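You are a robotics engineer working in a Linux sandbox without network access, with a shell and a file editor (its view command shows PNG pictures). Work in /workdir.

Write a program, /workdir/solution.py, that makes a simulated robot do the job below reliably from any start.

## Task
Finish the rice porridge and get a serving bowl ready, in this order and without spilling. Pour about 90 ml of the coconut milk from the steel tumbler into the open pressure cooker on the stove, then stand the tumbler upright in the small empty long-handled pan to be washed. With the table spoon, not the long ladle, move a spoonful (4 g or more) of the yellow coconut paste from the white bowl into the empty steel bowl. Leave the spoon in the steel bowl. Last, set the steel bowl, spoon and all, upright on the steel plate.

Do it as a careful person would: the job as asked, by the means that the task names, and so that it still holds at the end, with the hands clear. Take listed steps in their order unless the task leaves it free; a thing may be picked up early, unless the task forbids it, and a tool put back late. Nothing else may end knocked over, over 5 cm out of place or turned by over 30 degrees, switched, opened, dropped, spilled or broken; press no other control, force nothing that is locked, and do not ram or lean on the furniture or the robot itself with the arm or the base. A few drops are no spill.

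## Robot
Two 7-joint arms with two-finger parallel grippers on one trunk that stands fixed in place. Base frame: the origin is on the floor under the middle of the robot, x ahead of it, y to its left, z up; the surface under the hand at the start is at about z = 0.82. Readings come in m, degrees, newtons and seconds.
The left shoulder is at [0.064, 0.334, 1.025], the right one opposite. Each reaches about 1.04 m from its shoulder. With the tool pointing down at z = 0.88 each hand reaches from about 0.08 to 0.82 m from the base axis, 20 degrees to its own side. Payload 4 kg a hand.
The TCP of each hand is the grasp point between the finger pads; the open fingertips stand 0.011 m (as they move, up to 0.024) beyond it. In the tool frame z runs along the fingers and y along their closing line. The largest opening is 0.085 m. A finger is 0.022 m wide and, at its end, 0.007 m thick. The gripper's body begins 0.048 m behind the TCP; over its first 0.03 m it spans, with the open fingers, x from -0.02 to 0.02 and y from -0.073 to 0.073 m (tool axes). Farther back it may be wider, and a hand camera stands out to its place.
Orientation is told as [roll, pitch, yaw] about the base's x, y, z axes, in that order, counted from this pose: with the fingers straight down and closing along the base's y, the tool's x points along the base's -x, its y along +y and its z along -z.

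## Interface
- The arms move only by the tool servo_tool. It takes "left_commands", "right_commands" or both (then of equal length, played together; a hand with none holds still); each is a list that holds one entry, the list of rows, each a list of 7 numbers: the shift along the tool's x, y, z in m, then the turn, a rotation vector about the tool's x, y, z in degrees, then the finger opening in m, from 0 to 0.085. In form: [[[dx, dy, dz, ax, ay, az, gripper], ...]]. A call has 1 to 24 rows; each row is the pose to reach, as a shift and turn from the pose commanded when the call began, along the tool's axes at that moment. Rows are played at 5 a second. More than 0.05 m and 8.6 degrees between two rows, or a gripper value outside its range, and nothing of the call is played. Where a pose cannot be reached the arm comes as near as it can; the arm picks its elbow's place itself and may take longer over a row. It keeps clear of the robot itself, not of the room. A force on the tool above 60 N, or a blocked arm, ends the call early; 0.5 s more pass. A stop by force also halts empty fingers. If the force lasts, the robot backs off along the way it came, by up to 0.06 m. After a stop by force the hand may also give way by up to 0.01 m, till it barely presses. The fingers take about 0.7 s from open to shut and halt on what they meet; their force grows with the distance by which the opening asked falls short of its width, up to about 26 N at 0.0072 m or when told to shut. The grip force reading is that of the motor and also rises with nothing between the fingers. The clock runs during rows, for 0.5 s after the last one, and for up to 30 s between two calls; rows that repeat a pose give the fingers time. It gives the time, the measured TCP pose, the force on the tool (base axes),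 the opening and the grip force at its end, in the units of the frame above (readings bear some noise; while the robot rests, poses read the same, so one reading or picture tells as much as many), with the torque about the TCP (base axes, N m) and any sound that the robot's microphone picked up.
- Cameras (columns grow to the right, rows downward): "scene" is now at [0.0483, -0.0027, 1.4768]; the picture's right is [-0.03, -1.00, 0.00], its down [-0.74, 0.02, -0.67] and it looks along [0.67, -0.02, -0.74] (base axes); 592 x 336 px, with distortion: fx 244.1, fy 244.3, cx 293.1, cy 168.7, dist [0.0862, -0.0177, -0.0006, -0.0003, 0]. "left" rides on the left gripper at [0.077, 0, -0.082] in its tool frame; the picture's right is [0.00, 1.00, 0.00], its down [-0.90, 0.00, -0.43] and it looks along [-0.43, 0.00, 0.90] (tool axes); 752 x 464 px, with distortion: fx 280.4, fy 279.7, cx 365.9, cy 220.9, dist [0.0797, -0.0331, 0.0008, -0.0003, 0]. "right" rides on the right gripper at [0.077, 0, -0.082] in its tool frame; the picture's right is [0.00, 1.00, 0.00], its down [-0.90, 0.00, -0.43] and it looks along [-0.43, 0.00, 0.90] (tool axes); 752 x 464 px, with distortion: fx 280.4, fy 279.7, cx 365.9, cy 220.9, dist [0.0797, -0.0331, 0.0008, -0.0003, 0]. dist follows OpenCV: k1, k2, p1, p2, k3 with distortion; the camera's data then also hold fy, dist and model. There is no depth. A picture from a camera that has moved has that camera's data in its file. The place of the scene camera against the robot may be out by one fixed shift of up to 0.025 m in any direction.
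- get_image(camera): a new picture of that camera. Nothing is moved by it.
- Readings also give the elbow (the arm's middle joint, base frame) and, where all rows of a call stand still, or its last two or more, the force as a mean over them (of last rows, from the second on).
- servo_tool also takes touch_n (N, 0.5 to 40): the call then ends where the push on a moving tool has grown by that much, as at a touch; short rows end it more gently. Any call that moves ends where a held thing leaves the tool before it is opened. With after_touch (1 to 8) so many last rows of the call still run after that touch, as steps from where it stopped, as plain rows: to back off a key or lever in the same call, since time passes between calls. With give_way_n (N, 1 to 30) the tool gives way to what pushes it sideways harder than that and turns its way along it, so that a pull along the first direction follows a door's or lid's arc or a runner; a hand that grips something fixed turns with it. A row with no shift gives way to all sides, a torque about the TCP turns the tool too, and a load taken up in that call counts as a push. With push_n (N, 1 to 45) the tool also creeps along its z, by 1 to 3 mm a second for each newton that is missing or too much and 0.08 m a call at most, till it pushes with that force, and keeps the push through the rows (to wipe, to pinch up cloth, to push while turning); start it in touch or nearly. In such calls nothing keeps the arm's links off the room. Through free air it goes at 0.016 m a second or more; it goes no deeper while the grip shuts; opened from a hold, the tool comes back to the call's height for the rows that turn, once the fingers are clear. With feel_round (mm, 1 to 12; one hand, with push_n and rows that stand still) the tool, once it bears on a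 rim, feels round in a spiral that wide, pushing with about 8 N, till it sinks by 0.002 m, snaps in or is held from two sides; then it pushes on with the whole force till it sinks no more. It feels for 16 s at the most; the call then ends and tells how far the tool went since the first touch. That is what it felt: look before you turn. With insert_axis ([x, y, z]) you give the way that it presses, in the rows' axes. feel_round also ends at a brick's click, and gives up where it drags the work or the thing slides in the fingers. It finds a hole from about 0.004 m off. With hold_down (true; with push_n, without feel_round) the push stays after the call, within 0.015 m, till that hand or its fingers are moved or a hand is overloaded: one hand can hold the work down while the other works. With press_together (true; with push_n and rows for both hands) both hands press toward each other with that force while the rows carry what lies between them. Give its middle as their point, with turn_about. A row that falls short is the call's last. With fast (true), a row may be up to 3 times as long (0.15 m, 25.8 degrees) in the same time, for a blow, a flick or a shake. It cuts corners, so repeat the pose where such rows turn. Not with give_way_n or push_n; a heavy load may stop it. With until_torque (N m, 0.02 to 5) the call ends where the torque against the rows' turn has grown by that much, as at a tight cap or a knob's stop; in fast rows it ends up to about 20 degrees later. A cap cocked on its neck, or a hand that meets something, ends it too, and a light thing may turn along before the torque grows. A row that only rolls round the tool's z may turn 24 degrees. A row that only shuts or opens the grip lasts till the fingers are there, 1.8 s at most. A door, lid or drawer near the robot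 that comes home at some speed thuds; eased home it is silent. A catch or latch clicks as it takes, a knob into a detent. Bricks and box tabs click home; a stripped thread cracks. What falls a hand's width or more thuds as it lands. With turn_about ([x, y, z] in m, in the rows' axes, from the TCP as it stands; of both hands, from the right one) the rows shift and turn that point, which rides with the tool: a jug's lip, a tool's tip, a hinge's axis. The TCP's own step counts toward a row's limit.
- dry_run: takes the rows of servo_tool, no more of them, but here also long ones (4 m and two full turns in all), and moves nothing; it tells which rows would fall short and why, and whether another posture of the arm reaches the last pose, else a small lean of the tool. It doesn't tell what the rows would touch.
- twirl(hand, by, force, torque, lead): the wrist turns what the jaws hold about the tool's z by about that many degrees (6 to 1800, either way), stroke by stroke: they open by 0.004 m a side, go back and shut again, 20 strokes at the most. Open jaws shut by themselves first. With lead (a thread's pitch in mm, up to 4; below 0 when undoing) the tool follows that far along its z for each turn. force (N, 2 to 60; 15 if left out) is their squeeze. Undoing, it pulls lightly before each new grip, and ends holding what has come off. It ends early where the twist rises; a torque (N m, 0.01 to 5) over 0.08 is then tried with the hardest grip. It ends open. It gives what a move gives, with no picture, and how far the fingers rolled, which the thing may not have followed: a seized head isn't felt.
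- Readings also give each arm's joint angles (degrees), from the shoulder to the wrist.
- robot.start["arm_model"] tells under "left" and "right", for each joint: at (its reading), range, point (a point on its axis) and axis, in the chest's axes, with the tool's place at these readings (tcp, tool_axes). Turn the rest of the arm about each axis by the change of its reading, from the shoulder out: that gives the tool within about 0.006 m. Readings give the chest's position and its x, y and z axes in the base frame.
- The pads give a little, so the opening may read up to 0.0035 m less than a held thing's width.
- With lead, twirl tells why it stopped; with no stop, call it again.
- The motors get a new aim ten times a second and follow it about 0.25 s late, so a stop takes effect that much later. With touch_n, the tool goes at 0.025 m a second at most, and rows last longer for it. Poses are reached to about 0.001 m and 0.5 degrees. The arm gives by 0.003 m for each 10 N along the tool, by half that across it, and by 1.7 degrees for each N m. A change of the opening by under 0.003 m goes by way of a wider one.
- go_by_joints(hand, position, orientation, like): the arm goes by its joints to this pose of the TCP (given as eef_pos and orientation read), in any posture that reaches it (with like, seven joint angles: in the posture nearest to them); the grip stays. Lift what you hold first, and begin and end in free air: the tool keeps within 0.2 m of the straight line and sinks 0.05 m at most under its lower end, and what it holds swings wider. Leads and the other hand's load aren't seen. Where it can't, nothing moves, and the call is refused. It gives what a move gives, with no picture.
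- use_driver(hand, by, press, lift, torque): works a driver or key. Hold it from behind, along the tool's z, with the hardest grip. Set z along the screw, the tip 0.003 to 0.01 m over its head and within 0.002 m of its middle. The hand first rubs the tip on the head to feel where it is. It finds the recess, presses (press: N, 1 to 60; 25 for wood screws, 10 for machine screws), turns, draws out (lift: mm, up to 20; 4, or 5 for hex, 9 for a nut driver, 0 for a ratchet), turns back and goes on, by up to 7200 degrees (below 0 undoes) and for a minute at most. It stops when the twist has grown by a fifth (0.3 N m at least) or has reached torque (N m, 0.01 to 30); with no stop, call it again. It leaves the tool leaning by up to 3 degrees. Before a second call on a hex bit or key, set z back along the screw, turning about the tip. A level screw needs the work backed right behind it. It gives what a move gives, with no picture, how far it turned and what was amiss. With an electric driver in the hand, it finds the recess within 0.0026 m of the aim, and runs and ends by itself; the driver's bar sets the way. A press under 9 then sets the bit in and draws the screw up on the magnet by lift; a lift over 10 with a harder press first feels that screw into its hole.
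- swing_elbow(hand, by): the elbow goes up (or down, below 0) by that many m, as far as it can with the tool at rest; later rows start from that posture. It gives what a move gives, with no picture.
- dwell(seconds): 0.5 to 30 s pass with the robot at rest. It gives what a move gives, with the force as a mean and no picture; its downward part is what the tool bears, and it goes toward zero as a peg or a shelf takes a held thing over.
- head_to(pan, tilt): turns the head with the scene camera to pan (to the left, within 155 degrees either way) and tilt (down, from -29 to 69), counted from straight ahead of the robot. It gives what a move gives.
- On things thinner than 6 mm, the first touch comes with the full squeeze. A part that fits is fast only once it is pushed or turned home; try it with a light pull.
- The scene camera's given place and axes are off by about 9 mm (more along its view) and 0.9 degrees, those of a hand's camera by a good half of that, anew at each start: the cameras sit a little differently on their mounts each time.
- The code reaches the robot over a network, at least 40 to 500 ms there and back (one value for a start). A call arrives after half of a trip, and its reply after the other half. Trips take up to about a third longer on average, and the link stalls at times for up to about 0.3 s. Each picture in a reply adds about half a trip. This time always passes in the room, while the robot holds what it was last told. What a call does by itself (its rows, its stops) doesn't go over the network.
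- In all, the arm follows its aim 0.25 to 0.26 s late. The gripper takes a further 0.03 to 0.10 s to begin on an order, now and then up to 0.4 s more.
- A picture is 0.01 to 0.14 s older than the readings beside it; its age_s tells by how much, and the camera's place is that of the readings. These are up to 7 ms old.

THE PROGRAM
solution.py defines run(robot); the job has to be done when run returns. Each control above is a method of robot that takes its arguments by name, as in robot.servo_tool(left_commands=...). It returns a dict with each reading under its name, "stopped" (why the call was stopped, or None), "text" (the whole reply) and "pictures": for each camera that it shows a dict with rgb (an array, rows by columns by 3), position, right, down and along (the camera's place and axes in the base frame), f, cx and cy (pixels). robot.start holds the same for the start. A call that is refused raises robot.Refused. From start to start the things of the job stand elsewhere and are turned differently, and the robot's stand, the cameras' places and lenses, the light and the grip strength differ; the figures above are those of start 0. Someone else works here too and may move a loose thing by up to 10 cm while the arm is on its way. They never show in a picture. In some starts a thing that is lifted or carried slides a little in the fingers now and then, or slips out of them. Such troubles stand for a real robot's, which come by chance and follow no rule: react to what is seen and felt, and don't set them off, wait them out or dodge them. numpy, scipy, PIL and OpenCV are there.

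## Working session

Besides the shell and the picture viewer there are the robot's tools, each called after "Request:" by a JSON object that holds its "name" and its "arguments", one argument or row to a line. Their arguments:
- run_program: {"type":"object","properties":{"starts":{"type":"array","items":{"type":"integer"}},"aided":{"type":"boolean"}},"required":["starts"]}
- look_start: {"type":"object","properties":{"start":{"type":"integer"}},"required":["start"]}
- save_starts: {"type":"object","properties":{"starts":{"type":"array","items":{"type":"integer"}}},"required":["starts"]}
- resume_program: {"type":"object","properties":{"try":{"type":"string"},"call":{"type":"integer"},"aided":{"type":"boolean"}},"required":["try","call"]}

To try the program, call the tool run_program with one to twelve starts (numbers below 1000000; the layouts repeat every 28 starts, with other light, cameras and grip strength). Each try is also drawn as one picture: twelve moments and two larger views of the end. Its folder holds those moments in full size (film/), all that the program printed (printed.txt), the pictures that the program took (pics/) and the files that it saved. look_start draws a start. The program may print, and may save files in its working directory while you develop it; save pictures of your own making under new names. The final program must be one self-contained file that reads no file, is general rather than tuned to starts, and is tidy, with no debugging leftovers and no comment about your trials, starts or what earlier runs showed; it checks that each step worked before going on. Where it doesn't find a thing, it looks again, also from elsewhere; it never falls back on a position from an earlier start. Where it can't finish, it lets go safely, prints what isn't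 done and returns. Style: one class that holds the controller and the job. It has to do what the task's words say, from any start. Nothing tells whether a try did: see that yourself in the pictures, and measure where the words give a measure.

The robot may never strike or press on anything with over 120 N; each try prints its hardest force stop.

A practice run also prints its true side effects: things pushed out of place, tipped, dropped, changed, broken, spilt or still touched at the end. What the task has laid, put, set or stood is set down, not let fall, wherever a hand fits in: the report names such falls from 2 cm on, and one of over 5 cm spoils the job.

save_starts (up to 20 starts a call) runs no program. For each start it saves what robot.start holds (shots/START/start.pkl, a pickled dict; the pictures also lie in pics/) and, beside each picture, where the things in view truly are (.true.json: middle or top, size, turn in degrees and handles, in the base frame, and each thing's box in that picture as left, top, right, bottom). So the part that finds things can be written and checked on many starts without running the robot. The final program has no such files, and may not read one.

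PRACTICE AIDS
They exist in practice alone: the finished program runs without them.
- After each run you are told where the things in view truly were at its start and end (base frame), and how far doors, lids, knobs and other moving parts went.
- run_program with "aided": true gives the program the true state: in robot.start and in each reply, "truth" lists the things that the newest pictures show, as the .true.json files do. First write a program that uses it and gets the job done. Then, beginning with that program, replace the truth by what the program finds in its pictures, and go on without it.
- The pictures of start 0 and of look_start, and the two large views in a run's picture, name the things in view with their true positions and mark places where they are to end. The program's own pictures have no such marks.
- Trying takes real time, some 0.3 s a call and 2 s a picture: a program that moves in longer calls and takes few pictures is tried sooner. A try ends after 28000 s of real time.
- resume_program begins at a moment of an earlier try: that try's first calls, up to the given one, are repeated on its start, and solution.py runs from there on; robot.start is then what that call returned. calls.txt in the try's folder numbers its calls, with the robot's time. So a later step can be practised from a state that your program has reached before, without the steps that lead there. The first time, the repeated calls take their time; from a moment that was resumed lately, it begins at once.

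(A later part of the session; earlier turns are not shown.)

Request:
{"name": "run_program", "arguments": {
  "starts": [16,57,58,59,60,61,64,66],
  "aided": true
}}

```text
start 16: the program ran to its end; ended at 306 s after 157 calls; force stops 0; side effects: none; picture: runs/022_start16/film.png
truly, at the start (base frame, m): tumbler of coconut milk middle [0.629, -0.083, 0.866], turned -116.0 degrees; pressure cooker middle [0.893, -0.042, 1.003], turned -90.0 degrees; milk pan middle [0.619, -0.522, 0.869], turned -125.0 degrees; spoon middle [0.387, 0.114, 0.829], turned 86.0 degrees; white bowl of coconut paste middle [0.59, 0.05, 0.85], turned -90.0 degrees; steel bowl middle [0.52, 0.442, 0.845], turned 166.0 degrees; steel plate top [0.403, -0.158, 0.821], turned 89.0 degrees; steel plate middle [0.403, -0.158, 0.83], turned 89.0 degrees
truly, at the end (base frame, m): tumbler of coconut milk middle [0.664, -0.455, 0.871], turned 80.0 degrees; pressure cooker middle [0.893, -0.042, 1.003], turned -90.0 degrees; milk pan middle [0.619, -0.522, 0.869], turned -125.0 degrees; spoon middle [0.396, -0.101, 0.87], turned -80.0 degrees; white bowl of coconut paste middle [0.59, 0.05, 0.85], turned -90.0 degrees; steel bowl middle [0.405, -0.158, 0.849], turned 15.0 degrees; steel plate top [0.403, -0.158, 0.821], turned 89.0 degrees; ladle middle [0.418, -0.727, 0.825], turned -89.0 degrees; top left drawer unit drawer middle [0.564, 0.687, 0.708], slid to 0.0 (shut 0.0, open 0.475); onion middle [0.53, -0.98, 0.859], turned -90.0 degrees; right burner knob middle [0.766, -0.391, 0.873], turned to 0.0 degrees (shut 0.0, open 180.0)
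truly, parts that move: top left drawer unit drawer slides from 0 (shut) to 475 (open) mm: 0 at the start, 0 to 0 on the way, 0 at the end; right burner knob turns from 0 (shut) to 180 (open) degrees: 0 at the start, 0 to 0 on the way, 0 at the end; lighter button slides from 0 (shut) to 14 (open) mm: -0 at the start, -0 to -0 on the way, -0 at the end; left burner knob turns from 0 (shut) to 180 (open) degrees: 0 at the start, 0 to 0 on the way, 0 at the end; left pot cupboard door turns from 0 (shut) to 108 (open) degrees: 0 at the start, 0 to 0 on the way, 0 at the end; right pot cupboard door turns from 0 (shut) to 108 (open) degrees: 0 at the start, 0 to 0 on the way, 0 at the end; second left drawer unit drawer slides from 0 (shut) to 475 (open) mm: 0 at the start, 0 to 0 on the way, 0 at the end
Poured 90 ml of coconut milk.
Moved about 14 g of coconut paste.
The job is done.

start 57: the program ran to its end; ended at 358 s after 164 calls; force stops 0; side effects: none; picture: runs/022_start57/film.png
truly, at the start (base frame, m): tumbler of coconut milk middle [0.702, -0.104, 0.866], turned -86.0 degrees; pressure cooker middle [0.893, 0.008, 1.003], turned -90.0 degrees; milk pan middle [0.608, -0.36, 0.869], turned -172.0 degrees; spoon middle [0.384, 0.145, 0.829], turned -47.0 degrees; white bowl of coconut paste middle [0.578, 0.122, 0.85], turned 79.0 degrees; steel bowl middle [0.391, 0.352, 0.845], turned 86.0 degrees; steel plate top [0.461, -0.09, 0.821], turned 82.0 degrees; steel plate middle [0.461, -0.09, 0.83], turned 82.0 degrees; ladle middle [0.418, -0.677, 0.825], turned -89.0 degrees
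truly, at the end (base frame, m): tumbler of coconut milk middle [0.684, -0.352, 0.872], turned -159.0 degrees; pressure cooker middle [0.893, 0.008, 1.003], turned -90.0 degrees; milk pan middle [0.608, -0.36, 0.869], turned -172.0 degrees; spoon middle [0.418, -0.062, 0.869], turned -32.0 degrees; white bowl of coconut paste middle [0.578, 0.122, 0.85], turned 79.0 degrees; steel bowl middle [0.461, -0.091, 0.849], turned 152.0 degrees; steel plate top [0.461, -0.09, 0.821], turned 82.0 degrees; ladle middle [0.418, -0.677, 0.825], turned -89.0 degrees; onion middle [0.53, -0.93, 0.859], turned -90.0 degrees; top left drawer unit drawer middle [0.564, 0.737, 0.708], slid to 0.0 (shut 0.0, open 0.475); garlic bulb middle [0.56, -1.0, 0.846], turned -50.0 degrees
truly, parts that move: top left drawer unit drawer slides from 0 (shut) to 475 (open) mm: 0 at the start, 0 to 0 on the way, 0 at the end; left burner knob turns from 0 (shut) to 180 (open) degrees: 0 at the start, 0 to 0 on the way, -0 at the end; right burner knob turns from 0 (shut) to 180 (open) degrees: 0 at the start, 0 to 0 on the way, -0 at the end; lighter button slides from 0 (shut) to 14 (open) mm: -0 at the start, -0 to -0 on the way, -0 at the end; left pot cupboard door turns from 0 (shut) to 108 (open) degrees: 0 at the start, 0 to 0 on the way, 0 at the end; right pot cupboard door turns from 0 (shut) to 108 (open) degrees: 0 at the start, 0 to 0 on the way, 0 at the end
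Poured 94 ml of coconut milk.
Moved about 9 g of coconut paste.
The job is done.

start 58: the program ran to its end; ended at 298 s after 149 calls; force stops 0; side effects: none; picture: runs/022_start58/film.png
truly, at the start (base frame, m): tumbler of coconut milk middle [0.593, -0.064, 0.866], turned 6.0 degrees; pressure cooker middle [0.893, 0.008, 1.003], turned -90.0 degrees; milk pan middle [0.637, -0.355, 0.869], turned -90.0 degrees; spoon middle [0.411, 0.099, 0.829], turned -79.0 degrees; white bowl of coconut paste middle [0.561, 0.056, 0.85], turned 90.0 degrees; steel bowl middle [0.592, 0.439, 0.845], turned 35.0 degrees; steel plate top [0.435, -0.199, 0.821], turned 89.0 degrees; steel plate middle [0.435, -0.199, 0.83], turned 89.0 degrees; right burner knob middle [0.766, -0.341, 0.873], turned to 0.0 degrees (shut 0.0, open 180.0); lighter button middle [0.817, -0.182, 0.916], slid to -0.0 (shut 0.0, open 0.014); ladle middle [0.418, -0.677, 0.825], turned -89.0 degrees
truly, at the end (base frame, m): tumbler of coconut milk middle [0.645, -0.278, 0.871], turned -123.0 degrees; pressure cooker middle [0.893, 0.008, 1.003], turned -90.0 degrees; milk pan middle [0.637, -0.355, 0.869], turned -90.0 degrees; spoon middle [0.471, -0.156, 0.87], turned -131.0 degrees; white bowl of coconut paste middle [0.561, 0.056, 0.85], turned 90.0 degrees; steel bowl middle [0.435, -0.198, 0.849], turned -25.0 degrees; steel plate top [0.435, -0.199, 0.821], turned 89.0 degrees; ladle middle [0.418, -0.677, 0.825], turned -89.0 degrees; onion middle [0.53, -0.93, 0.859], turned -90.0 degrees; top left drawer unit drawer middle [0.564, 0.737, 0.708], slid to 0.0 (shut 0.0, open 0.475); garlic bulb middle [0.56, -1.0, 0.846], turned -50.0 degrees
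truly, parts that move: right burner knob turns from 0 (shut) to 180 (open) degrees: 0 at the start, 0 to 0 on the way, 0 at the end; lighter button slides from 0 (shut) to 14 (open) mm: -0 at the start, -0 to -0 on the way, -0 at the end; top left drawer unit drawer slides from 0 (shut) to 475 (open) mm: 0 at the start, 0 to 0 on the way, 0 at the end; left burner knob turns from 0 (shut) to 180 (open) degrees: 0 at the start, 0 to 0 on the way, 0 at the end; left pot cupboard door turns from 0 (shut) to 108 (open) degrees: 0 at the start, 0 to 0 on the way, 0 at the end; right pot cupboard door turns from 0 (shut) to 108 (open) degrees: 0 at the start, 0 to 0 on the way, 0 at the end; second left drawer unit drawer slides from 0 (shut) to 475 (open) mm: 0 at the start, 0 to 0 on the way, 0 at the end
Poured 87 ml of coconut milk.
Moved about 15 g of coconut paste.
The job is done.

start 59: the program ran to its end; ended at 356 s after 164 calls; force stops 0; side effects: none; picture: runs/022_start59/film.png
truly, at the start (base frame, m): tumbler of coconut milk middle [0.61, -0.04, 0.866], turned -177.0 degrees; pressure cooker middle [0.893, 0.058, 1.003], turned -90.0 degrees; milk pan middle [0.626, -0.441, 0.869], turned -97.0 degrees; spoon middle [0.414, 0.123, 0.829], turned -34.0 degrees; white bowl of coconut paste middle [0.59, 0.15, 0.85], turned -90.0 degrees; steel bowl middle [0.551, 0.421, 0.845], turned -144.0 degrees; steel plate top [0.415, -0.128, 0.821], turned -88.0 degrees; steel plate middle [0.415, -0.128, 0.83], turned -88.0 degrees; ladle middle [0.418, -0.627, 0.825], turned -89.0 degrees
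truly, at the end (base frame, m): tumbler of coconut milk middle [0.639, -0.367, 0.871], turned 46.0 degrees; pressure cooker middle [0.893, 0.058, 1.003], turned -90.0 degrees; milk pan middle [0.626, -0.441, 0.869], turned -97.0 degrees; spoon middle [0.462, -0.101, 0.87], turned -151.0 degrees; white bowl of coconut paste middle [0.59, 0.15, 0.85], turned -90.0 degrees; steel bowl middle [0.415, -0.128, 0.849], turned 155.0 degrees; steel plate top [0.415, -0.128, 0.821], turned -88.0 degrees; ladle middle [0.418, -0.627, 0.825], turned -89.0 degrees; onion middle [0.53, -0.88, 0.859], turned -90.0 degrees; garlic bulb middle [0.56, -0.95, 0.846], turned -50.0 degrees; ginger root middle [0.46, -0.94, 0.834], turned -10.0 degrees; top left drawer unit drawer middle [0.564, 0.787, 0.708], slid to 0.0 (shut 0.0, open 0.475)
truly, parts that move: top left drawer unit drawer slides from 0 (shut) to 475 (open) mm: 0 at the start, 0 to 0 on the way, 0 at the end; left burner knob turns from 0 (shut) to 180 (open) degrees: 0 at the start, 0 to 0 on the way, 0 at the end; right burner knob turns from 0 (shut) to 180 (open) degrees: 0 at the start, 0 to 0 on the way, 0 at the end; lighter button slides from 0 (shut) to 14 (open) mm: -0 at the start, -0 to -0 on the way, -0 at the end; right pot cupboard door turns from 0 (shut) to 108 (open) degrees: 0 at the start, 0 to 0 on the way, 0 at the end; left pot cupboard door turns from 0 (shut) to 108 (open) degrees: 0 at the start, 0 to 0 on the way, 0 at the end; second left drawer unit drawer slides from 0 (shut) to 475 (open) mm: 0 at the start, 0 to 0 on the way, 0 at the end
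Poured 90 ml of coconut milk.
Moved about 18 g of coconut paste.
The job is done.

start 60: the program ran to its end; ended at 309 s after 158 calls; force stops 0; side effects: none; picture: runs/022_start60/film.png
truly, at the start (base frame, m): tumbler of coconut milk middle [0.65, -0.034, 0.866], turned 116.0 degrees; pressure cooker middle [0.843, 0.058, 1.003], turned -90.0 degrees; milk pan middle [0.445, -0.362, 0.869], turned -176.0 degrees; spoon middle [0.336, 0.264, 0.829], turned 87.0 degrees; white bowl of coconut paste middle [0.542, 0.133, 0.85], turned -137.0 degrees; steel bowl middle [0.451, 0.522, 0.845], turned 158.0 degrees; steel plate top [0.4, -0.09, 0.821], turned -90.0 degrees; ladle middle [0.368, -0.627, 0.825], turned -89.0 degrees; steel plate middle [0.4, -0.09, 0.83], turned -90.0 degrees; right burner knob middle [0.716, -0.291, 0.873], turned to 0.0 degrees (shut 0.0, open 180.0)
truly, at the end (base frame, m): tumbler of coconut milk middle [0.52, -0.361, 0.871], turned 11.0 degrees; pressure cooker middle [0.843, 0.058, 1.003], turned -90.0 degrees; milk pan middle [0.445, -0.362, 0.869], turned -176.0 degrees; spoon middle [0.373, -0.051, 0.869], turned -58.0 degrees; white bowl of coconut paste middle [0.542, 0.133, 0.85], turned -137.0 degrees; steel bowl middle [0.401, -0.093, 0.849], turned -7.0 degrees; steel plate top [0.4, -0.09, 0.821], turned -90.0 degrees; ladle middle [0.368, -0.627, 0.825], turned -89.0 degrees; onion middle [0.48, -0.88, 0.859], turned -90.0 degrees; garlic bulb middle [0.51, -0.95, 0.846], turned -50.0 degrees; ginger root middle [0.41, -0.94, 0.834], turned -10.0 degrees; top left drawer unit drawer middle [0.514, 0.787, 0.708], slid to 0.0 (shut 0.0, open 0.475)
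truly, parts that move: right burner knob turns from 0 (shut) to 180 (open) degrees: 0 at the start, 0 to 0 on the way, 0 at the end; top left drawer unit drawer slides from 0 (shut) to 475 (open) mm: 0 at the start, 0 to 0 on the way, 0 at the end; left burner knob turns from 0 (shut) to 180 (open) degrees: 0 at the start, 0 to 0 on the way, 0 at the end; lighter button slides from 0 (shut) to 14 (open) mm: -0 at the start, -0 to -0 on the way, -0 at the end; left pot cupboard door turns from 0 (shut) to 108 (open) degrees: 0 at the start, 0 to 0 on the way, 0 at the end; right pot cupboard door turns from 0 (shut) to 108 (open) degrees: 0 at the start, 0 to 0 on the way, 0 at the end; second left drawer unit drawer slides from 0 (shut) to 475 (open) mm: 0 at the start, 0 to 0 on the way, 0 at the end
Poured 96 ml of coconut milk.
Moved about 18 g of coconut paste.
The job is done.

start 61: the program ran to its end; ended at 306 s after 148 calls; force stops 0; side effects: none; picture: runs/022_start61/film.png
truly, at the start (base frame, m): tumbler of coconut milk middle [0.703, -0.044, 0.866], turned 103.0 degrees; pressure cooker middle [0.893, 0.008, 1.003], turned -90.0 degrees; milk pan middle [0.625, -0.553, 0.869], turned -73.0 degrees; spoon middle [0.398, 0.228, 0.829], turned 110.0 degrees; white bowl of coconut paste middle [0.591, 0.112, 0.85], turned 3.0 degrees; steel bowl middle [0.555, 0.305, 0.845], turned -175.0 degrees; steel plate top [0.517, -0.1, 0.821], turned 75.0 degrees; steel plate middle [0.517, -0.1, 0.83], turned 75.0 degrees; ladle middle [0.418, -0.677, 0.825], turned -89.0 degrees
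truly, at the end (base frame, m): tumbler of coconut milk middle [0.605, -0.483, 0.871], turned 39.0 degrees; pressure cooker middle [0.893, 0.008, 1.003], turned -90.0 degrees; milk pan middle [0.625, -0.553, 0.869], turned -73.0 degrees; spoon middle [0.465, -0.085, 0.87], turned -22.0 degrees; white bowl of coconut paste middle [0.591, 0.112, 0.85], turned 3.0 degrees; steel bowl middle [0.516, -0.103, 0.849], turned 123.0 degrees; steel plate top [0.517, -0.1, 0.821], turned 75.0 degrees; ladle middle [0.418, -0.677, 0.825], turned -89.0 degrees; onion middle [0.53, -0.93, 0.859], turned -90.0 degrees; garlic bulb middle [0.56, -1.0, 0.846], turned -50.0 degrees
truly, parts that move: top left drawer unit drawer slides from 0 (shut) to 475 (open) mm: 0 at the start, 0 to 0 on the way, 0 at the end; left burner knob turns from 0 (shut) to 180 (open) degrees: 0 at the start, 0 to 0 on the way, 0 at the end; right burner knob turns from 0 (shut) to 180 (open) degrees: 0 at the start, 0 to 0 on the way, 0 at the end; lighter button slides from 0 (shut) to 14 (open) mm: -0 at the start, -0 to -0 on the way, -0 at the end; left pot cupboard door turns from 0 (shut) to 108 (open) degrees: 0 at the start, 0 to 0 on the way, 0 at the end; right pot cupboard door turns from 0 (shut) to 108 (open) degrees: 0 at the start, 0 to 0 on the way, 0 at the end
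Poured 95 ml of coconut milk.
Moved about 9 g of coconut paste.
The job is done.

start 64: the program ran to its end; ended at 314 s after 147 calls; force stops 0; side effects: none; picture: runs/022_start64/film.png
truly, at the start (base frame, m): tumbler of coconut milk middle [0.67, 0.119, 0.866], turned -32.0 degrees; pressure cooker middle [0.893, 0.058, 1.003], turned -90.0 degrees; milk pan middle [0.554, -0.327, 0.869], turned 163.0 degrees; spoon middle [0.499, 0.102, 0.829], turned 23.0 degrees; white bowl of coconut paste middle [0.577, 0.326, 0.85], turned -77.0 degrees; steel bowl middle [0.509, 0.508, 0.845], turned -26.0 degrees; steel plate top [0.45, -0.09, 0.821], turned -90.0 degrees; ladle middle [0.418, -0.627, 0.825], turned -89.0 degrees; steel plate middle [0.45, -0.09, 0.83], turned -90.0 degrees
truly, at the end (base frame, m): tumbler of coconut milk middle [0.625, -0.35, 0.871], turned -29.0 degrees; pressure cooker middle [0.893, 0.058, 1.003], turned -90.0 degrees; milk pan middle [0.554, -0.327, 0.869], turned 163.0 degrees; spoon middle [0.415, -0.05, 0.87], turned -49.0 degrees; white bowl of coconut paste middle [0.577, 0.326, 0.85], turned -77.0 degrees; steel bowl middle [0.45, -0.092, 0.849], turned -154.0 degrees; steel plate top [0.45, -0.09, 0.821], turned -90.0 degrees; ladle middle [0.418, -0.627, 0.825], turned -89.0 degrees; onion middle [0.53, -0.88, 0.859], turned -90.0 degrees; garlic bulb middle [0.56, -0.95, 0.846], turned -50.0 degrees; ginger root middle [0.46, -0.94, 0.834], turned -10.0 degrees; top left drawer unit drawer middle [0.564, 0.787, 0.708], slid to 0.0 (shut 0.0, open 0.475)
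truly, parts that move: top left drawer unit drawer slides from 0 (shut) to 475 (open) mm: 0 at the start, 0 to 0 on the way, 0 at the end; left burner knob turns from 0 (shut) to 180 (open) degrees: 0 at the start, 0 to 0 on the way, 0 at the end; right burner knob turns from 0 (shut) to 180 (open) degrees: 0 at the start, 0 to 0 on the way, 0 at the end; lighter button slides from 0 (shut) to 14 (open) mm: -0 at the start, -0 to -0 on the way, -0 at the end; gas cock turns from 0 (shut) to 90 (open) degrees: 90 at the start, 90 to 90 on the way, 90 at the end; right pot cupboard door turns from 0 (shut) to 108 (open) degrees: 0 at the start, 0 to 0 on the way, 0 at the end; second left drawer unit drawer slides from 0 (shut) to 475 (open) mm: 0 at the start, 0 to 0 on the way, 0 at the end; left store cupboard door turns from 0 (shut) to 108 (open) degrees: 0 at the start, 0 to 0 on the way, 0 at the end
Poured 93 ml of coconut milk.
Moved about 15 g of coconut paste.
The job is done.

start 66: the program ran to its end; ended at 312 s after 148 calls; force stops 0; side effects: none; picture: runs/022_start66/film.png
truly, at the start (base frame, m): tumbler of coconut milk middle [0.695, 0.021, 0.866], turned -100.0 degrees; pressure cooker middle [0.893, -0.042, 1.003], turned -90.0 degrees; milk pan middle [0.499, -0.421, 0.869], turned -166.0 degrees; spoon middle [0.35, 0.249, 0.829], turned 80.0 degrees; white bowl of coconut paste middle [0.393, 0.003, 0.85], turned -175.0 degrees; steel bowl middle [0.571, 0.25, 0.845], turned 119.0 degrees; steel plate top [0.45, -0.19, 0.821], turned -90.0 degrees; steel plate middle [0.45, -0.19, 0.83], turned -90.0 degrees
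truly, at the end (base frame, m): tumbler of coconut milk middle [0.574, -0.406, 0.871], turned 162.0 degrees; pressure cooker middle [0.893, -0.042, 1.003], turned -90.0 degrees; milk pan middle [0.499, -0.421, 0.869], turned -166.0 degrees; spoon middle [0.4, -0.171, 0.87], turned -19.0 degrees; white bowl of coconut paste middle [0.393, 0.003, 0.85], turned -175.0 degrees; steel bowl middle [0.451, -0.191, 0.849], turned 59.0 degrees; steel plate top [0.45, -0.19, 0.821], turned -90.0 degrees; ladle middle [0.418, -0.727, 0.825], turned -89.0 degrees; top left drawer unit drawer middle [0.564, 0.687, 0.708], slid to 0.0 (shut 0.0, open 0.475); onion middle [0.53, -0.98, 0.859], turned -90.0 degrees; right burner knob middle [0.766, -0.391, 0.873], turned to 0.0 degrees (shut 0.0, open 180.0)
truly, parts that move: top left drawer unit drawer slides from 0 (shut) to 475 (open) mm: 0 at the start, 0 to 0 on the way, 0 at the end; right burner knob turns from 0 (shut) to 180 (open) degrees: 0 at the start, 0 to 0 on the way, 0 at the end; lighter button slides from 0 (shut) to 14 (open) mm: -0 at the start, -0 to -0 on the way, -0 at the end; left burner knob turns from 0 (shut) to 180 (open) degrees: 0 at the start, 0 to 0 on the way, 0 at the end; left pot cupboard door turns from 0 (shut) to 108 (open) degrees: 0 at the start, 0 to 0 on the way, 0 at the end; right pot cupboard door turns from 0 (shut) to 108 (open) degrees: 0 at the start, 0 to 0 on the way, 0 at the end
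Poured 91 ml of coconut milk.
Moved about 11 g of coconut paste.
The job is done.
```

```bash
cd /workdir; ls; ls dev; wc -l dev/sol.py; cat dev/build.sh; ls runs | tail -30
```

```text
dev
out
pics
runs
shots
solution.py
start0
ba.py
base.py
br.py
build.sh
cam.py
core.py
dat.py
drop.py
e1.py
e2.py
e3.py
e4.py
e5.py
e6.py
e7.py
e8.py
e9.py
joints.py
kin.py
kk.sh
ksim.py
log.py
meas.py
mont.py
mp.py
off.py
plan_test.py
pv.py
sol.py
sol_v1.py
sol_v2.py
sol_v3.py
sol_v4.py
sol_v5.py
sv.py
t1.py
t10.py
t11.py
t12.py
t13.py
t14.py
t15.py
t16.py
t17.py
t18.py
t19.py
t2.py
t20.py
t21.py
t22.py
t23.py
t24.py
t25.py
t26.py
t27.py
t3.py
t4.py
t5.py
t6.py
t7.py
t8.py
t9.py
vis.py
1000 dev/sol.py
#!/bin/sh
cd /workdir && cat dev/sol.py dev/log.py > solution.py
017_start16
018_start16
018_start5
018_start9
019_start16
019_start36
019_start37
019_start38
019_start39
019_start40
019_start41
019_start42
020_start16
020_start40
020_start43
020_start44
020_start45
020_start46
020_start47
020_start56
021_start1
021_start5
022_start16
022_start57
022_start58
022_start59
022_start60
022_start61
022_start64
022_start66
```

```bash
cd /workdir; sed -n 1,420p dev/sol.py
```

```text
"""Pours coconut milk into the cooker, then gets a serving bowl with coconut paste ready.

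Lengths are in metres, angles in degrees. A pose is a 4 x 4 matrix. The pose of a thing has its
origin under the thing's middle, on the level that it stands on, and its z pointing up.
"""
import heapq
import itertools
from types import SimpleNamespace

import cv2
import numpy as np
from numpy.linalg import inv, norm
from scipy.optimize import brentq, least_squares
from scipy.spatial.transform import Rotation

X, Y, Z = np.eye(3)


# ---------------------------------------------------------------- geometry

def shift(offset):
    pose = np.tile(np.eye(4), np.shape(offset)[:-1] + (1, 1))
    pose[..., :3, 3] = offset
    return pose


def turn(axis, degrees=1.0):
    rotation = np.multiply(axis, degrees)
    pose = shift(0 * rotation)
    pose[..., :3, :3] = Rotation.from_rotvec(rotation, degrees=True).as_matrix()
    return pose


def aim(point, heading, pitch):
    """A tool pose with the camera on top and the fingers raised from straight down toward the heading."""
    return shift(point) @ turn(Z, heading) @ turn(Y, -pitch) @ turn(X, 180)


def place(pose, points):
    offset = pose[:, None, :3, 3] if pose.ndim == 3 else pose[:3, 3]
    return points @ np.swapaxes(pose[..., :3, :3], -1, -2) + offset


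def bearing(direction):
    return np.degrees(np.arctan2(direction[1], direction[0]))


def upright(pose, height):
    return shift([*pose[:2, 3], height]) @ turn(Z, bearing(pose[:3, 0]))


def between(a, b):
    """The shift and the rotation vector that lead from pose a to pose b, in the axes of a."""
    step = inv(a) @ b
    return step[..., :3, 3], Rotation.from_matrix(step[..., :3, :3]).as_rotvec(degrees=True)


def along(path, pace=1.0):
    """The length of a path in rows, and a function that gives the poses at any fractions of that length."""
    path = np.array(path)
    offsets, rotations = between(path[:-1], path[1:])
    lengths = np.maximum(norm(offsets, axis=1) / 0.045, norm(rotations, axis=1) / 8) + 1e-6
    marks = np.r_[0, np.cumsum(lengths)] / lengths.sum()

    def poses_at(fractions):
        steps = np.interp(fractions, marks, np.arange(len(path)))
        k = np.minimum(steps.astype(int), len(lengths) - 1)
        part = (steps - k)[:, None]
        return path[k] @ shift(offsets[k] * part) @ turn(rotations[k], part)

    return lengths.sum() / pace, poses_at


def ways(start, goal):
    """Ways up, across and down to a goal: at several heights, drawn back or not, turning either way round."""
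    lowest = min(start[2, 3], goal[2, 3])
    heights = {max(lowest, height) for height in (0, 0.98, 1.06, 1.14, 1.2)}
    for out, back, height, round_about in itertools.product((0, 0.12), (0, 0.12), heights, (0, 180)):
        ends = [shift(-pull * X) @ pose for pull, pose in ((out, start), (back, goal))]
        tops = [shift(max(0, height - pose[2, 3]) * Z) @ pose for pose in ends]
        offset, rotation = between(*tops)
        if not round_about or norm(rotation) > 120:
            middle = tops[0] @ shift(offset / 2) @ turn(rotation / 2)
            middle[:3, :3] = (turn(Z, round_about) @ middle)[:3, :3]
            yield [ends[0], tops[0], middle, tops[1], ends[1], goal]


def circle(radius, height=0.0, count=120):
    angle = np.linspace(0, 2 * np.pi, count + 1)
    return np.c_[radius * np.cos(angle), radius * np.sin(angle), 0 * angle + height]


def spaced(corners, count):
    """Evenly spaced points along a line through the corners."""
    corners = np.asarray(corners)
    marks = np.r_[0, np.cumsum(norm(np.diff(corners, axis=0), axis=1))]
    return np.transpose([np.interp(np.linspace(0, marks[-1], count), marks, values) for values in corners.T])


def box(low, high):
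    """Points that fill a box, at most 2 cm apart."""
    axes = [np.linspace(a, b, int(np.ceil((b - a) / 0.02)) + 1) for a, b in zip(low, high)]
    return np.array(list(itertools.product(*axes)))


def capsule_distance(points, start, end, radius, low, top):
    """Distance from a body that lies within a radius of a level line, between two heights."""
    line, flat = (end - start)[:2], points[..., :2] - start[:2]
    part = np.clip(flat @ line / (line @ line + 1e-9), 0, 1)
    aside = norm(flat - part[..., None] * line, axis=-1) - radius
    over = np.maximum(points[..., 2] - top, low - points[..., 2])
    return np.where((aside > 0) & (over > 0), np.hypot(aside, over), np.maximum(aside, over))


# ---------------------------------------------------------------- the robot's shape

SIDE = {"left": 1, "right": -1}
EASY_POSTURE = [-35, 30, 0, 50, 0, 90, 0]  # joint angles that leave every joint room both ways
HAND_BODY = np.vstack([box([-0.058, -0.03, -0.122], [-0.03, 0.03, -0.085]),
                       box([0.02, -0.025, -0.12], [0.1, 0.025, -0.08]),
                       box([0.04, -0.045, -0.19], [0.09, 0.045, -0.15]),
                       *(circle(0.045, -back, 12) for back in np.arange(0.1, 0.34, 0.03))])


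def finger_parts(width):
    """Pads, links, knuckles and palm as sets of points in the tool's frame."""
    half, tip = width / 2, 0.024 - 0.013 * (width / 0.085) ** 2
    pad = box([-0.011, half, tip - 0.038], [0.011, half + 0.01, tip])
    link = box([-0.014, half, tip - 0.062], [0.014, half + 0.02, tip - 0.038])
    knuckle = np.vstack([box([-0.02, half, tip - 0.06], [0.02, half + 0.03, tip - 0.055]),
                         box([-0.02, 0, -0.08], [0.02, 0.06, -0.075])])
    palm = box([-0.02, -0.04, -0.08], [0.02, 0.04, -0.048])
    return [part * [1, side, 1] for part in (pad, link, knuckle) for side in (1, -1)] + [palm]


def resting(hand):
    """A tool pose high up and out at the hand's own side."""
    return aim([0.53, 0.65 * SIDE[hand], 1.12], 35 * SIDE[hand], 10)


def follow(arm, angles, paths):
    """How the joints move along paths (in the chest's frame), if they move as little as they can.

    Returns the joint angles, the elbow's place and how far the tool falls short, for each path and each of its poses.
    """
    tool = shift(arm["tcp"])
    tool[:3, :3] = np.transpose(arm["tool_axes"])
    limits, damping = np.transpose(arm["range"]), 2e-4
    angles, track = np.tile(angles, (len(paths), 1)), []
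    for goals in paths.swapaxes(0, 1):
        pose, points, axes = np.eye(4), [], []
        for point, axis, change in zip(np.array(arm["point"]), np.array(arm["axis"]), (angles - arm["at"]).T):
            pose = pose @ shift(point) @ turn(np.outer(change, axis)) @ shift(-point)
            points.append(pose[:, :3, :3] @ point + pose[:, :3, 3])
            axes.append(pose[:, :3, :3] @ axis)
        pose, points, axes = pose @ tool, np.stack(points, axis=1), np.stack(axes, axis=1)
        effect = np.dstack([np.cross(axes, pose[:, None, :3, 3] - points), 0.3 * axes])
        rotation = Rotation.from_matrix(goals[:, :3, :3] @ pose[:, :3, :3].swapaxes(1, 2)).as_rotvec()
        missing = np.c_[(goals - pose)[:, :3, 3], 0.3 * rotation][..., None]
        for _ in range(3):  # joints that come to their end drop out
            push = np.linalg.solve(effect.swapaxes(1, 2) @ effect + damping * np.eye(6), missing)
            wanted = angles + np.degrees(effect @ push)[..., 0]
            effect = effect * (wanted == wanted.clip(*limits))[..., None]
        angles = wanted.clip(*limits)
        track.append((angles, points[:, 3], damping * norm(push[..., 0], axis=1)))
    return [np.stack(part, axis=1) for part in zip(*track)]


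# ---------------------------------------------------------------- the things' shapes

RIMS = {  # radius of the rim and its height
    "white bowl": (0.066, 0.058), "steel bowl": (0.066, 0.051), "pan": (0.069, 0.070),
    "plate": (0.104, 0.018), "tumbler": (0.0358, 0.091), "cooker": (0.09, 0.251)}
HANDLES = {  # one edge of the handle, which lies along the thing's x
    "pan": spaced([[0.09, 0.011, 0.07], [0.19, 0.016, 0.09], [0.213, 0.01, 0.094]], 30),
    "cooker": spaced([[0.12, 0.019, 0.235], [0.27, 0.018, 0.235]], 30)}
SPOON_EDGE = np.array([
    [-94, 0, 2], [-92, 4, 2], [-86, 6, 2], [-70, 6, 2.5], [-50, 5, 5], [-20, 4, 11], [0, 3.3, 13.5],
    [25, 3, 17], [34, 5, 14.5], [38, 11.5, 13.5], [45, 16.8, 13], [53, 19.6, 13], [62, 20.3, 12.5],
    [72, 18.7, 12.5], [81, 15.2, 12], [88, 10.8, 12], [93, 5.5, 12], [95, 0, 12]]) / 1000
SPOON = spaced(np.r_[SPOON_EDGE * [1, -1, 1], SPOON_EDGE[-2::-1]], 200)
SPOON_HANDLE = spaced(SPOON_EDGE[2:6], 24)
SPOON_BOWL = SPOON[SPOON[:, 0] > 0.034]
SPOON_STEM = np.roll(SPOON[:-1], 100, axis=0)[np.roll(SPOON[:-1, 0], 100) <= 0.034]
OUTLINES = {**{name: circle(*rim) for name, rim in RIMS.items()}, "spoon": SPOON}
IN_HAND = {  # the outline from close by, and how far the thing may slide and turn in the fingers
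    "tumbler": (np.vstack([circle(0.036, 0.091), circle(0.0336, 0.091)]), [0.012, 0.003, 0.015, 0, 0, 0]),
    "spoon": (SPOON, [0.015, 0.002, 0, 0, 15, 0]),
    "steel bowl": (OUTLINES["steel bowl"], [0.012, 0.003, 0.012, 0, 15, 0])}
BODIES = {  # convex parts of the things that are carried
    "tumbler": [np.vstack([circle(0.027 + 0.1 * height, height, 16) for height in (0, 0.03, 0.06, 0.092)])],
    "steel bowl": [np.vstack([circle(0.04, 0, 16), circle(0.057, 0.02, 24), circle(0.066, 0.051, 24)])],
    "spoon": [SPOON_STEM[::6], np.vstack([SPOON_BOWL[::4], [0.063, 0, 0]])]}
TUMBLER_DEPTH = 0.089


def inner_radius(depth):
    """Of the tumbler, at a depth under its rim."""
    return 0.0337 - 0.083 * depth


def millilitres(depth=0.0, tilt=0.0):
    """What the tumbler holds up to a depth under its rim or, when it is tilted, up to its lip."""
    depths, thickness = np.linspace(depth, TUMBLER_DEPTH, 300, retstep=True)
    radius = inner_radius(depths)
    dry = np.clip((inner_radius(0) - depths / np.tan(np.radians(tilt))) / radius, -1, 1) if tilt else -1
    return 1e6 * thickness * np.sum(radius**2 * (np.arccos(dry) - dry * np.sqrt(1 - dry**2)))


def tilt_holding(volume):
    """The tilt at which so many millilitres stand level with the tumbler's lip."""
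    return brentq(lambda tilt: millilitres(tilt=tilt) - np.clip(volume, 15, 240), 1, 89)


def spoon_at(ahead, height, slope):
    """The spoon with its tip so far ahead of a bowl's middle and so high over its foot, sloping tip down."""
    return shift([ahead, 0, height]) @ turn(Y, slope) @ shift([-0.094, 0, -0.013])


# ---------------------------------------------------------------- pictures

def pixels(view, points):
    local = place(inv(view.pose), points)
    return local[..., :2] / np.maximum(local[..., 2:], 1e-3) * np.diag(view.lens)[:2] + view.lens[:2, 2]


def on_level(view, spots, height):
    """Where the lines of sight through these pixels meet a level plane."""
    rays = np.c_[spots, np.ones(len(spots))] @ (view.pose[:3, :3] @ inv(view.lens)).T
    return view.pose[:3, 3] + rays * ((height - view.pose[2, 3]) / rays[:, 2:])


def make_view(picture, mount):
    """The picture without its distortion. Its mask `free` is 1 where it shows the room."""
    lens = np.array([[picture["f"], 0, picture["cx"]], [0, picture["fy"], picture["cy"]], [0, 0, 1]])
    height, width = picture["rgb"].shape[:2]
    table = cv2.initUndistortRectifyMap(lens, np.array(picture["dist"], float), None, lens, (width, height), cv2.CV_32FC1)
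    rgb = cv2.remap(picture["rgb"].astype(np.float32), *table, cv2.INTER_CUBIC, borderMode=cv2.BORDER_REPLICATE).clip(0, 255)
    given = shift(picture["position"])
    given[:3, :3] = Rotation.from_matrix(np.transpose([picture[axis] for axis in ("right", "down", "along")])).as_matrix()
    yellow = (rgb[..., :2].min(axis=2) - rgb[..., 2]) / (rgb.max(axis=2) + 20)
    free = cv2.erode(cv2.remap(np.ones((height, width), np.uint8), *table, cv2.INTER_NEAREST), np.ones((5, 5)))
    return SimpleNamespace(shade=np.log(rgb + 20), yellow=yellow, free=free, lens=lens, given=given, pose=given @ mount)


def without(view, parts):
    """The view with these convex bodies masked out."""
    hidden = np.zeros_like(view.free)
    for part in parts:
        cv2.fillConvexPoly(hidden, cv2.convexHull(pixels(view, part).astype(np.int32)), 1)
    return SimpleNamespace(**{**vars(view), "free": view.free & (1 - cv2.dilate(hidden, np.ones((15, 15))))})


def from_above(view, image, corner, cell, size):
    """The image laid on the level plane through the corner: columns go along x, rows along y."""
    plane = np.r_[np.c_[X * cell, Y * cell, corner], [Z]]
    warp = view.lens @ (inv(view.pose) @ plane)[:3]
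    laid = cv2.warpPerspective(image, warp, size, flags=cv2.INTER_LINEAR | cv2.WARP_INVERSE_MAP)
    ahead = warp[2, 0] * np.arange(size[0]) + (warp[2, 1] * np.arange(size[1]) + warp[2, 2])[:, None] > 0
    return laid * ahead


def grain_matches(views, counter):
    """For each two views, the pixels at which both show the same patches of the counter."""
    corner, cell, size, half, reach = np.array([0.2, -0.85, counter]), 0.0015, (430, 1130), 16, 16
    wide = half + reach
    maps = []
    for view in views:
        shade = from_above(view, view.shade.mean(axis=2), corner, cell, size)
        grain = np.tanh((cv2.GaussianBlur(shade, (0, 0), 1) - cv2.GaussianBlur(shade, (0, 0), 5)) / 0.08)
        maps.append((view, grain, cv2.erode(from_above(view, view.free, corner, cell, size), np.ones((2 * half + 1,) * 2))))
    pairs = []
    for (a, grain_a, free_a), (b, grain_b, free_b) in itertools.combinations(maps, 2):
        found = []
        for col, row in itertools.product(*(range(wide, length - wide, 24) for length in size)):
            if free_a[row, col] and free_b[row, col]:
                fit = cv2.matchTemplate(grain_b[row - wide:row + wide + 1, col - wide:col + wide + 1],
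                                        grain_a[row - half:row + half + 1, col - half:col + half + 1], cv2.TM_CCOEFF_NORMED)
                _, best, _, (x, y) = cv2.minMaxLoc(fit[1:-1, 1:-1])
                before, after = np.array([fit[y + 1, x], fit[y, x + 1]]), np.array([fit[y + 1, x + 2], fit[y + 2, x + 1]])
                bend = 2 * best - before - after
                if best > max(0.6, *before, *after) and bend.min() > 0.02:
                    off = np.array([x, y]) + 1 - reach + (after - before) / (2 * bend)
                    found.append([[col, row, 0], [col + off[0], row + off[1], 0]])
        if len(found) > 3:
            points = corner + np.array(found) * cell
            pairs.append((a, b, pixels(a, points[:, 0]), pixels(b, points[:, 1])))
    return pairs


def edge_map(views, corner, cell, size):
    """Summed over the views: the edges on a level plane, by their doubled angle, and how often it is seen."""
    total = np.zeros((size[1], size[0], 3), np.float32)
    for view in views:
        fine = from_above(view, view.shade.mean(axis=2), corner - (X + Y) * cell / 3, cell / 3, (3 * size[0], 3 * size[1]))
        dy, dx = np.gradient(cv2.GaussianBlur(cv2.resize(fine, size, interpolation=cv2.INTER_AREA), (0, 0), 0.7))
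        free = from_above(view, view.free, corner, cell, size)
        weight = free / (dx**2 + dy**2 + 0.06**2)
        total += np.dstack([(dx**2 - dy**2) * weight, 2 * dx * dy * weight, free])
    return total


def match_map(edges, outline, cell):
    """For each cell of an edge map, how much of the outline is found around it, from 0 to 1."""
    half = int(abs(outline[:, :2]).max() / cell) + 3
    angle = np.radians(2 * bearing(np.diff(outline, axis=0).T))
    col, row = np.round((outline[1:] + outline[:-1])[:, :2].T / 2 / cell).astype(int) + half
    kernel = np.zeros((2 * half + 1, 2 * half + 1, 3), np.float32)
    np.add.at(kernel, (row, col), np.c_[-np.cos(angle), -np.sin(angle), 0 * angle + 1] / len(angle))
    kernel = cv2.GaussianBlur(kernel, (0, 0), 0.7)
    a, b, seen = (cv2.filter2D(edges[..., k], -1, kernel[..., k], borderType=cv2.BORDER_CONSTANT) for k in range(3))
    return np.maximum(a + b, 0) / np.maximum(seen + 0.1, 0.5 + 0.15 * edges[..., 2].max())


def rate(views, outlines, gap=1.0):
    """For each outline, how much more the colour changes across it than along it."""
    edge = seen = 0
    for view in views:
        spots = pixels(view, outlines).astype(np.float32)
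        step = np.diff(spots, axis=1)
        middle, forward = spots[:, :-1] + step / 2, gap * step / (norm(step, axis=2, keepdims=True) + 1e-6)
        shade = cv2.GaussianBlur(view.shade, (0, 0), 0.6 * gap)
        changes = []
        for offset in (forward[..., ::-1] * np.float32([1, -1]), forward):
            sides = [cv2.remap(shade, middle + side, None, cv2.INTER_LINEAR) for side in (offset, -offset)]
            change = np.maximum.reduce(cv2.split(cv2.absdiff(*sides)))
            changes.append(change / (change + 0.2))
        free = cv2.remap(view.free, middle, None, cv2.INTER_NEAREST)
        edge += np.mean(free * (changes[0] - changes[1]), axis=1)
        seen += free.mean(axis=1)
    return edge / (seen + 0.1)


def rate_handle(views, poses, edge, gap=1.5):
    """The contrast of a handle at each pose. Both its edge and the mirror image of that have to show."""
    return np.minimum(*(rate(views, place(poses, edge * [1, side, 1]), gap) for side in (1, -1)))


def settle(views, outline, pose, spans, pivot=(0, 0, 0)):
    """The pose that fits the outline best, and its rating. Spans limit the shift and the turn about the pivot."""
    count = min(41, int(2400 ** (1 / np.count_nonzero(spans))) // 2 * 2 + 1)
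    grid = np.array(list(itertools.product(*[np.linspace(-1, 1, count) if span else [0] for span in spans])))
    middle = np.zeros(6)
    for part, gap in ((1, 3), (0.4, 1.5), (0.15, 1)):
        tried = middle + part * grid
        poses = pose @ shift(pivot + (tried * spans)[:, :3]) @ turn((tried * spans)[:, 3:]) @ inv(shift(pivot))
        ratings = rate(views, place(poses, outline), gap)
        best = np.argmax(ratings - 0.02 * norm(tried, axis=1))
        middle = tried[best]
    return poses[best], ratings[best]


def yellow_share(views, rim):
    """How much of the opening within a rim looks yellow."""
    yellow = seen = 0
    for view in views:
        if rim[:, 2].max() < view.pose[2, 3] and (place(inv(view.pose), rim)[:, 2] > 0.02).all():
            inside = cv2.fillConvexPoly(np.zeros_like(view.free), pixels(view, rim).astype(np.int32), 1) & view.free
            yellow, seen = yellow + np.sum(inside & (view.yellow > 0.3)), seen + inside.sum()
    return yellow / (seen + 1)


# ---------------------------------------------------------------- the job

MILK_ML, PASTE_G = 90, 4
LIP_LAG = 2.8  # the milk stands a little over the lip before it runs, which takes this much more tilt
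HAND = {"tumbler": "right", "spoon": "left", "steel bowl": "left"}
OPENING = {"tumbler": 0.085, "spoon": 0.024, "steel bowl": 0.03}
WIDTH = {"tumbler": (0.055, 0.073), "spoon": (0.004, 0.016), "steel bowl": (0.0015, 0.009)}
HEADINGS = range(0, 360, 10)
SCAN = [(0.46, 0.3, 1.18, 0, 24), (0.5, 0.16, 1.18, 65, 28),  # x, y, z, heading and pitch of the left hand
        (0.57, 0.17, 1.26, -20, 52), (0.44, 0.34, 1.15, -70, 35)]


class Cook:
    """Moves the arms, keeps track of where the things are, and does the job."""

    def __init__(self, robot):
        self.robot = robot
        self.readings = dict(robot.start)
        self.opening = {hand: 0.085 for hand in SIDE}
        self.mount = {hand: np.eye(4) for hand in SIDE}  # corrects the given pose of the hand's camera
        self.counter = 0.82
        self.places = {}  # poses of the things, as last seen or left
        self.held = {}  # poses in the tool's frame: the gripped thing, then what rides in it
        self.first_grip = None  # how the gripped thing sat in the fingers when it was picked up
        self.fallen = set()  # what got away from the fingers, and may lie anyhow
        self.milk = self.milk_to_keep = None  # millilitres in the tumbler
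        self.spoon_laid = False

    # ---- moving

    def call(self, control, **arguments):
        reply = getattr(self.robot, control)(**arguments)
        self.readings.update(reply)
        return reply

    def tool(self, hand):
        pose = shift(self.readings[hand + "_eef_pos"])
        pose[:3, :3] = Rotation.from_euler("xyz", self.readings[hand + "_orientation"], degrees=True).as_matrix()
        return pose @ turn(Y, 180)

    def load(self, hand):
        """The name of the thing that this hand grips, if any."""
        return next((name for name in self.held if HAND[name] == hand), None)

    def carrying(self, hand, poses):
        """The tool poses that put the gripped thing at these poses. An empty hand stands for itself."""
        return np.array(poses) @ inv(self.held.get(self.load(hand), np.eye(4)))

    def rows(self, hand, poses):
        steps = np.hstack(between(self.tool(hand), poses)).tolist()
        return {hand + "_commands": [[[*step, self.opening[hand]] for step in steps]]}

    def fingers(self, hand, opening):
        self.opening[hand] = opening
        self.call("servo_tool", **{hand + "_commands": [[[0, 0, 0, 0, 0, 0, opening]]]})

    def move(self, hand, *goals, pace=None, **touch):
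        """Goes through the goals, easing in and out. Tells whether a touch (touch_n) ended the move."""
```

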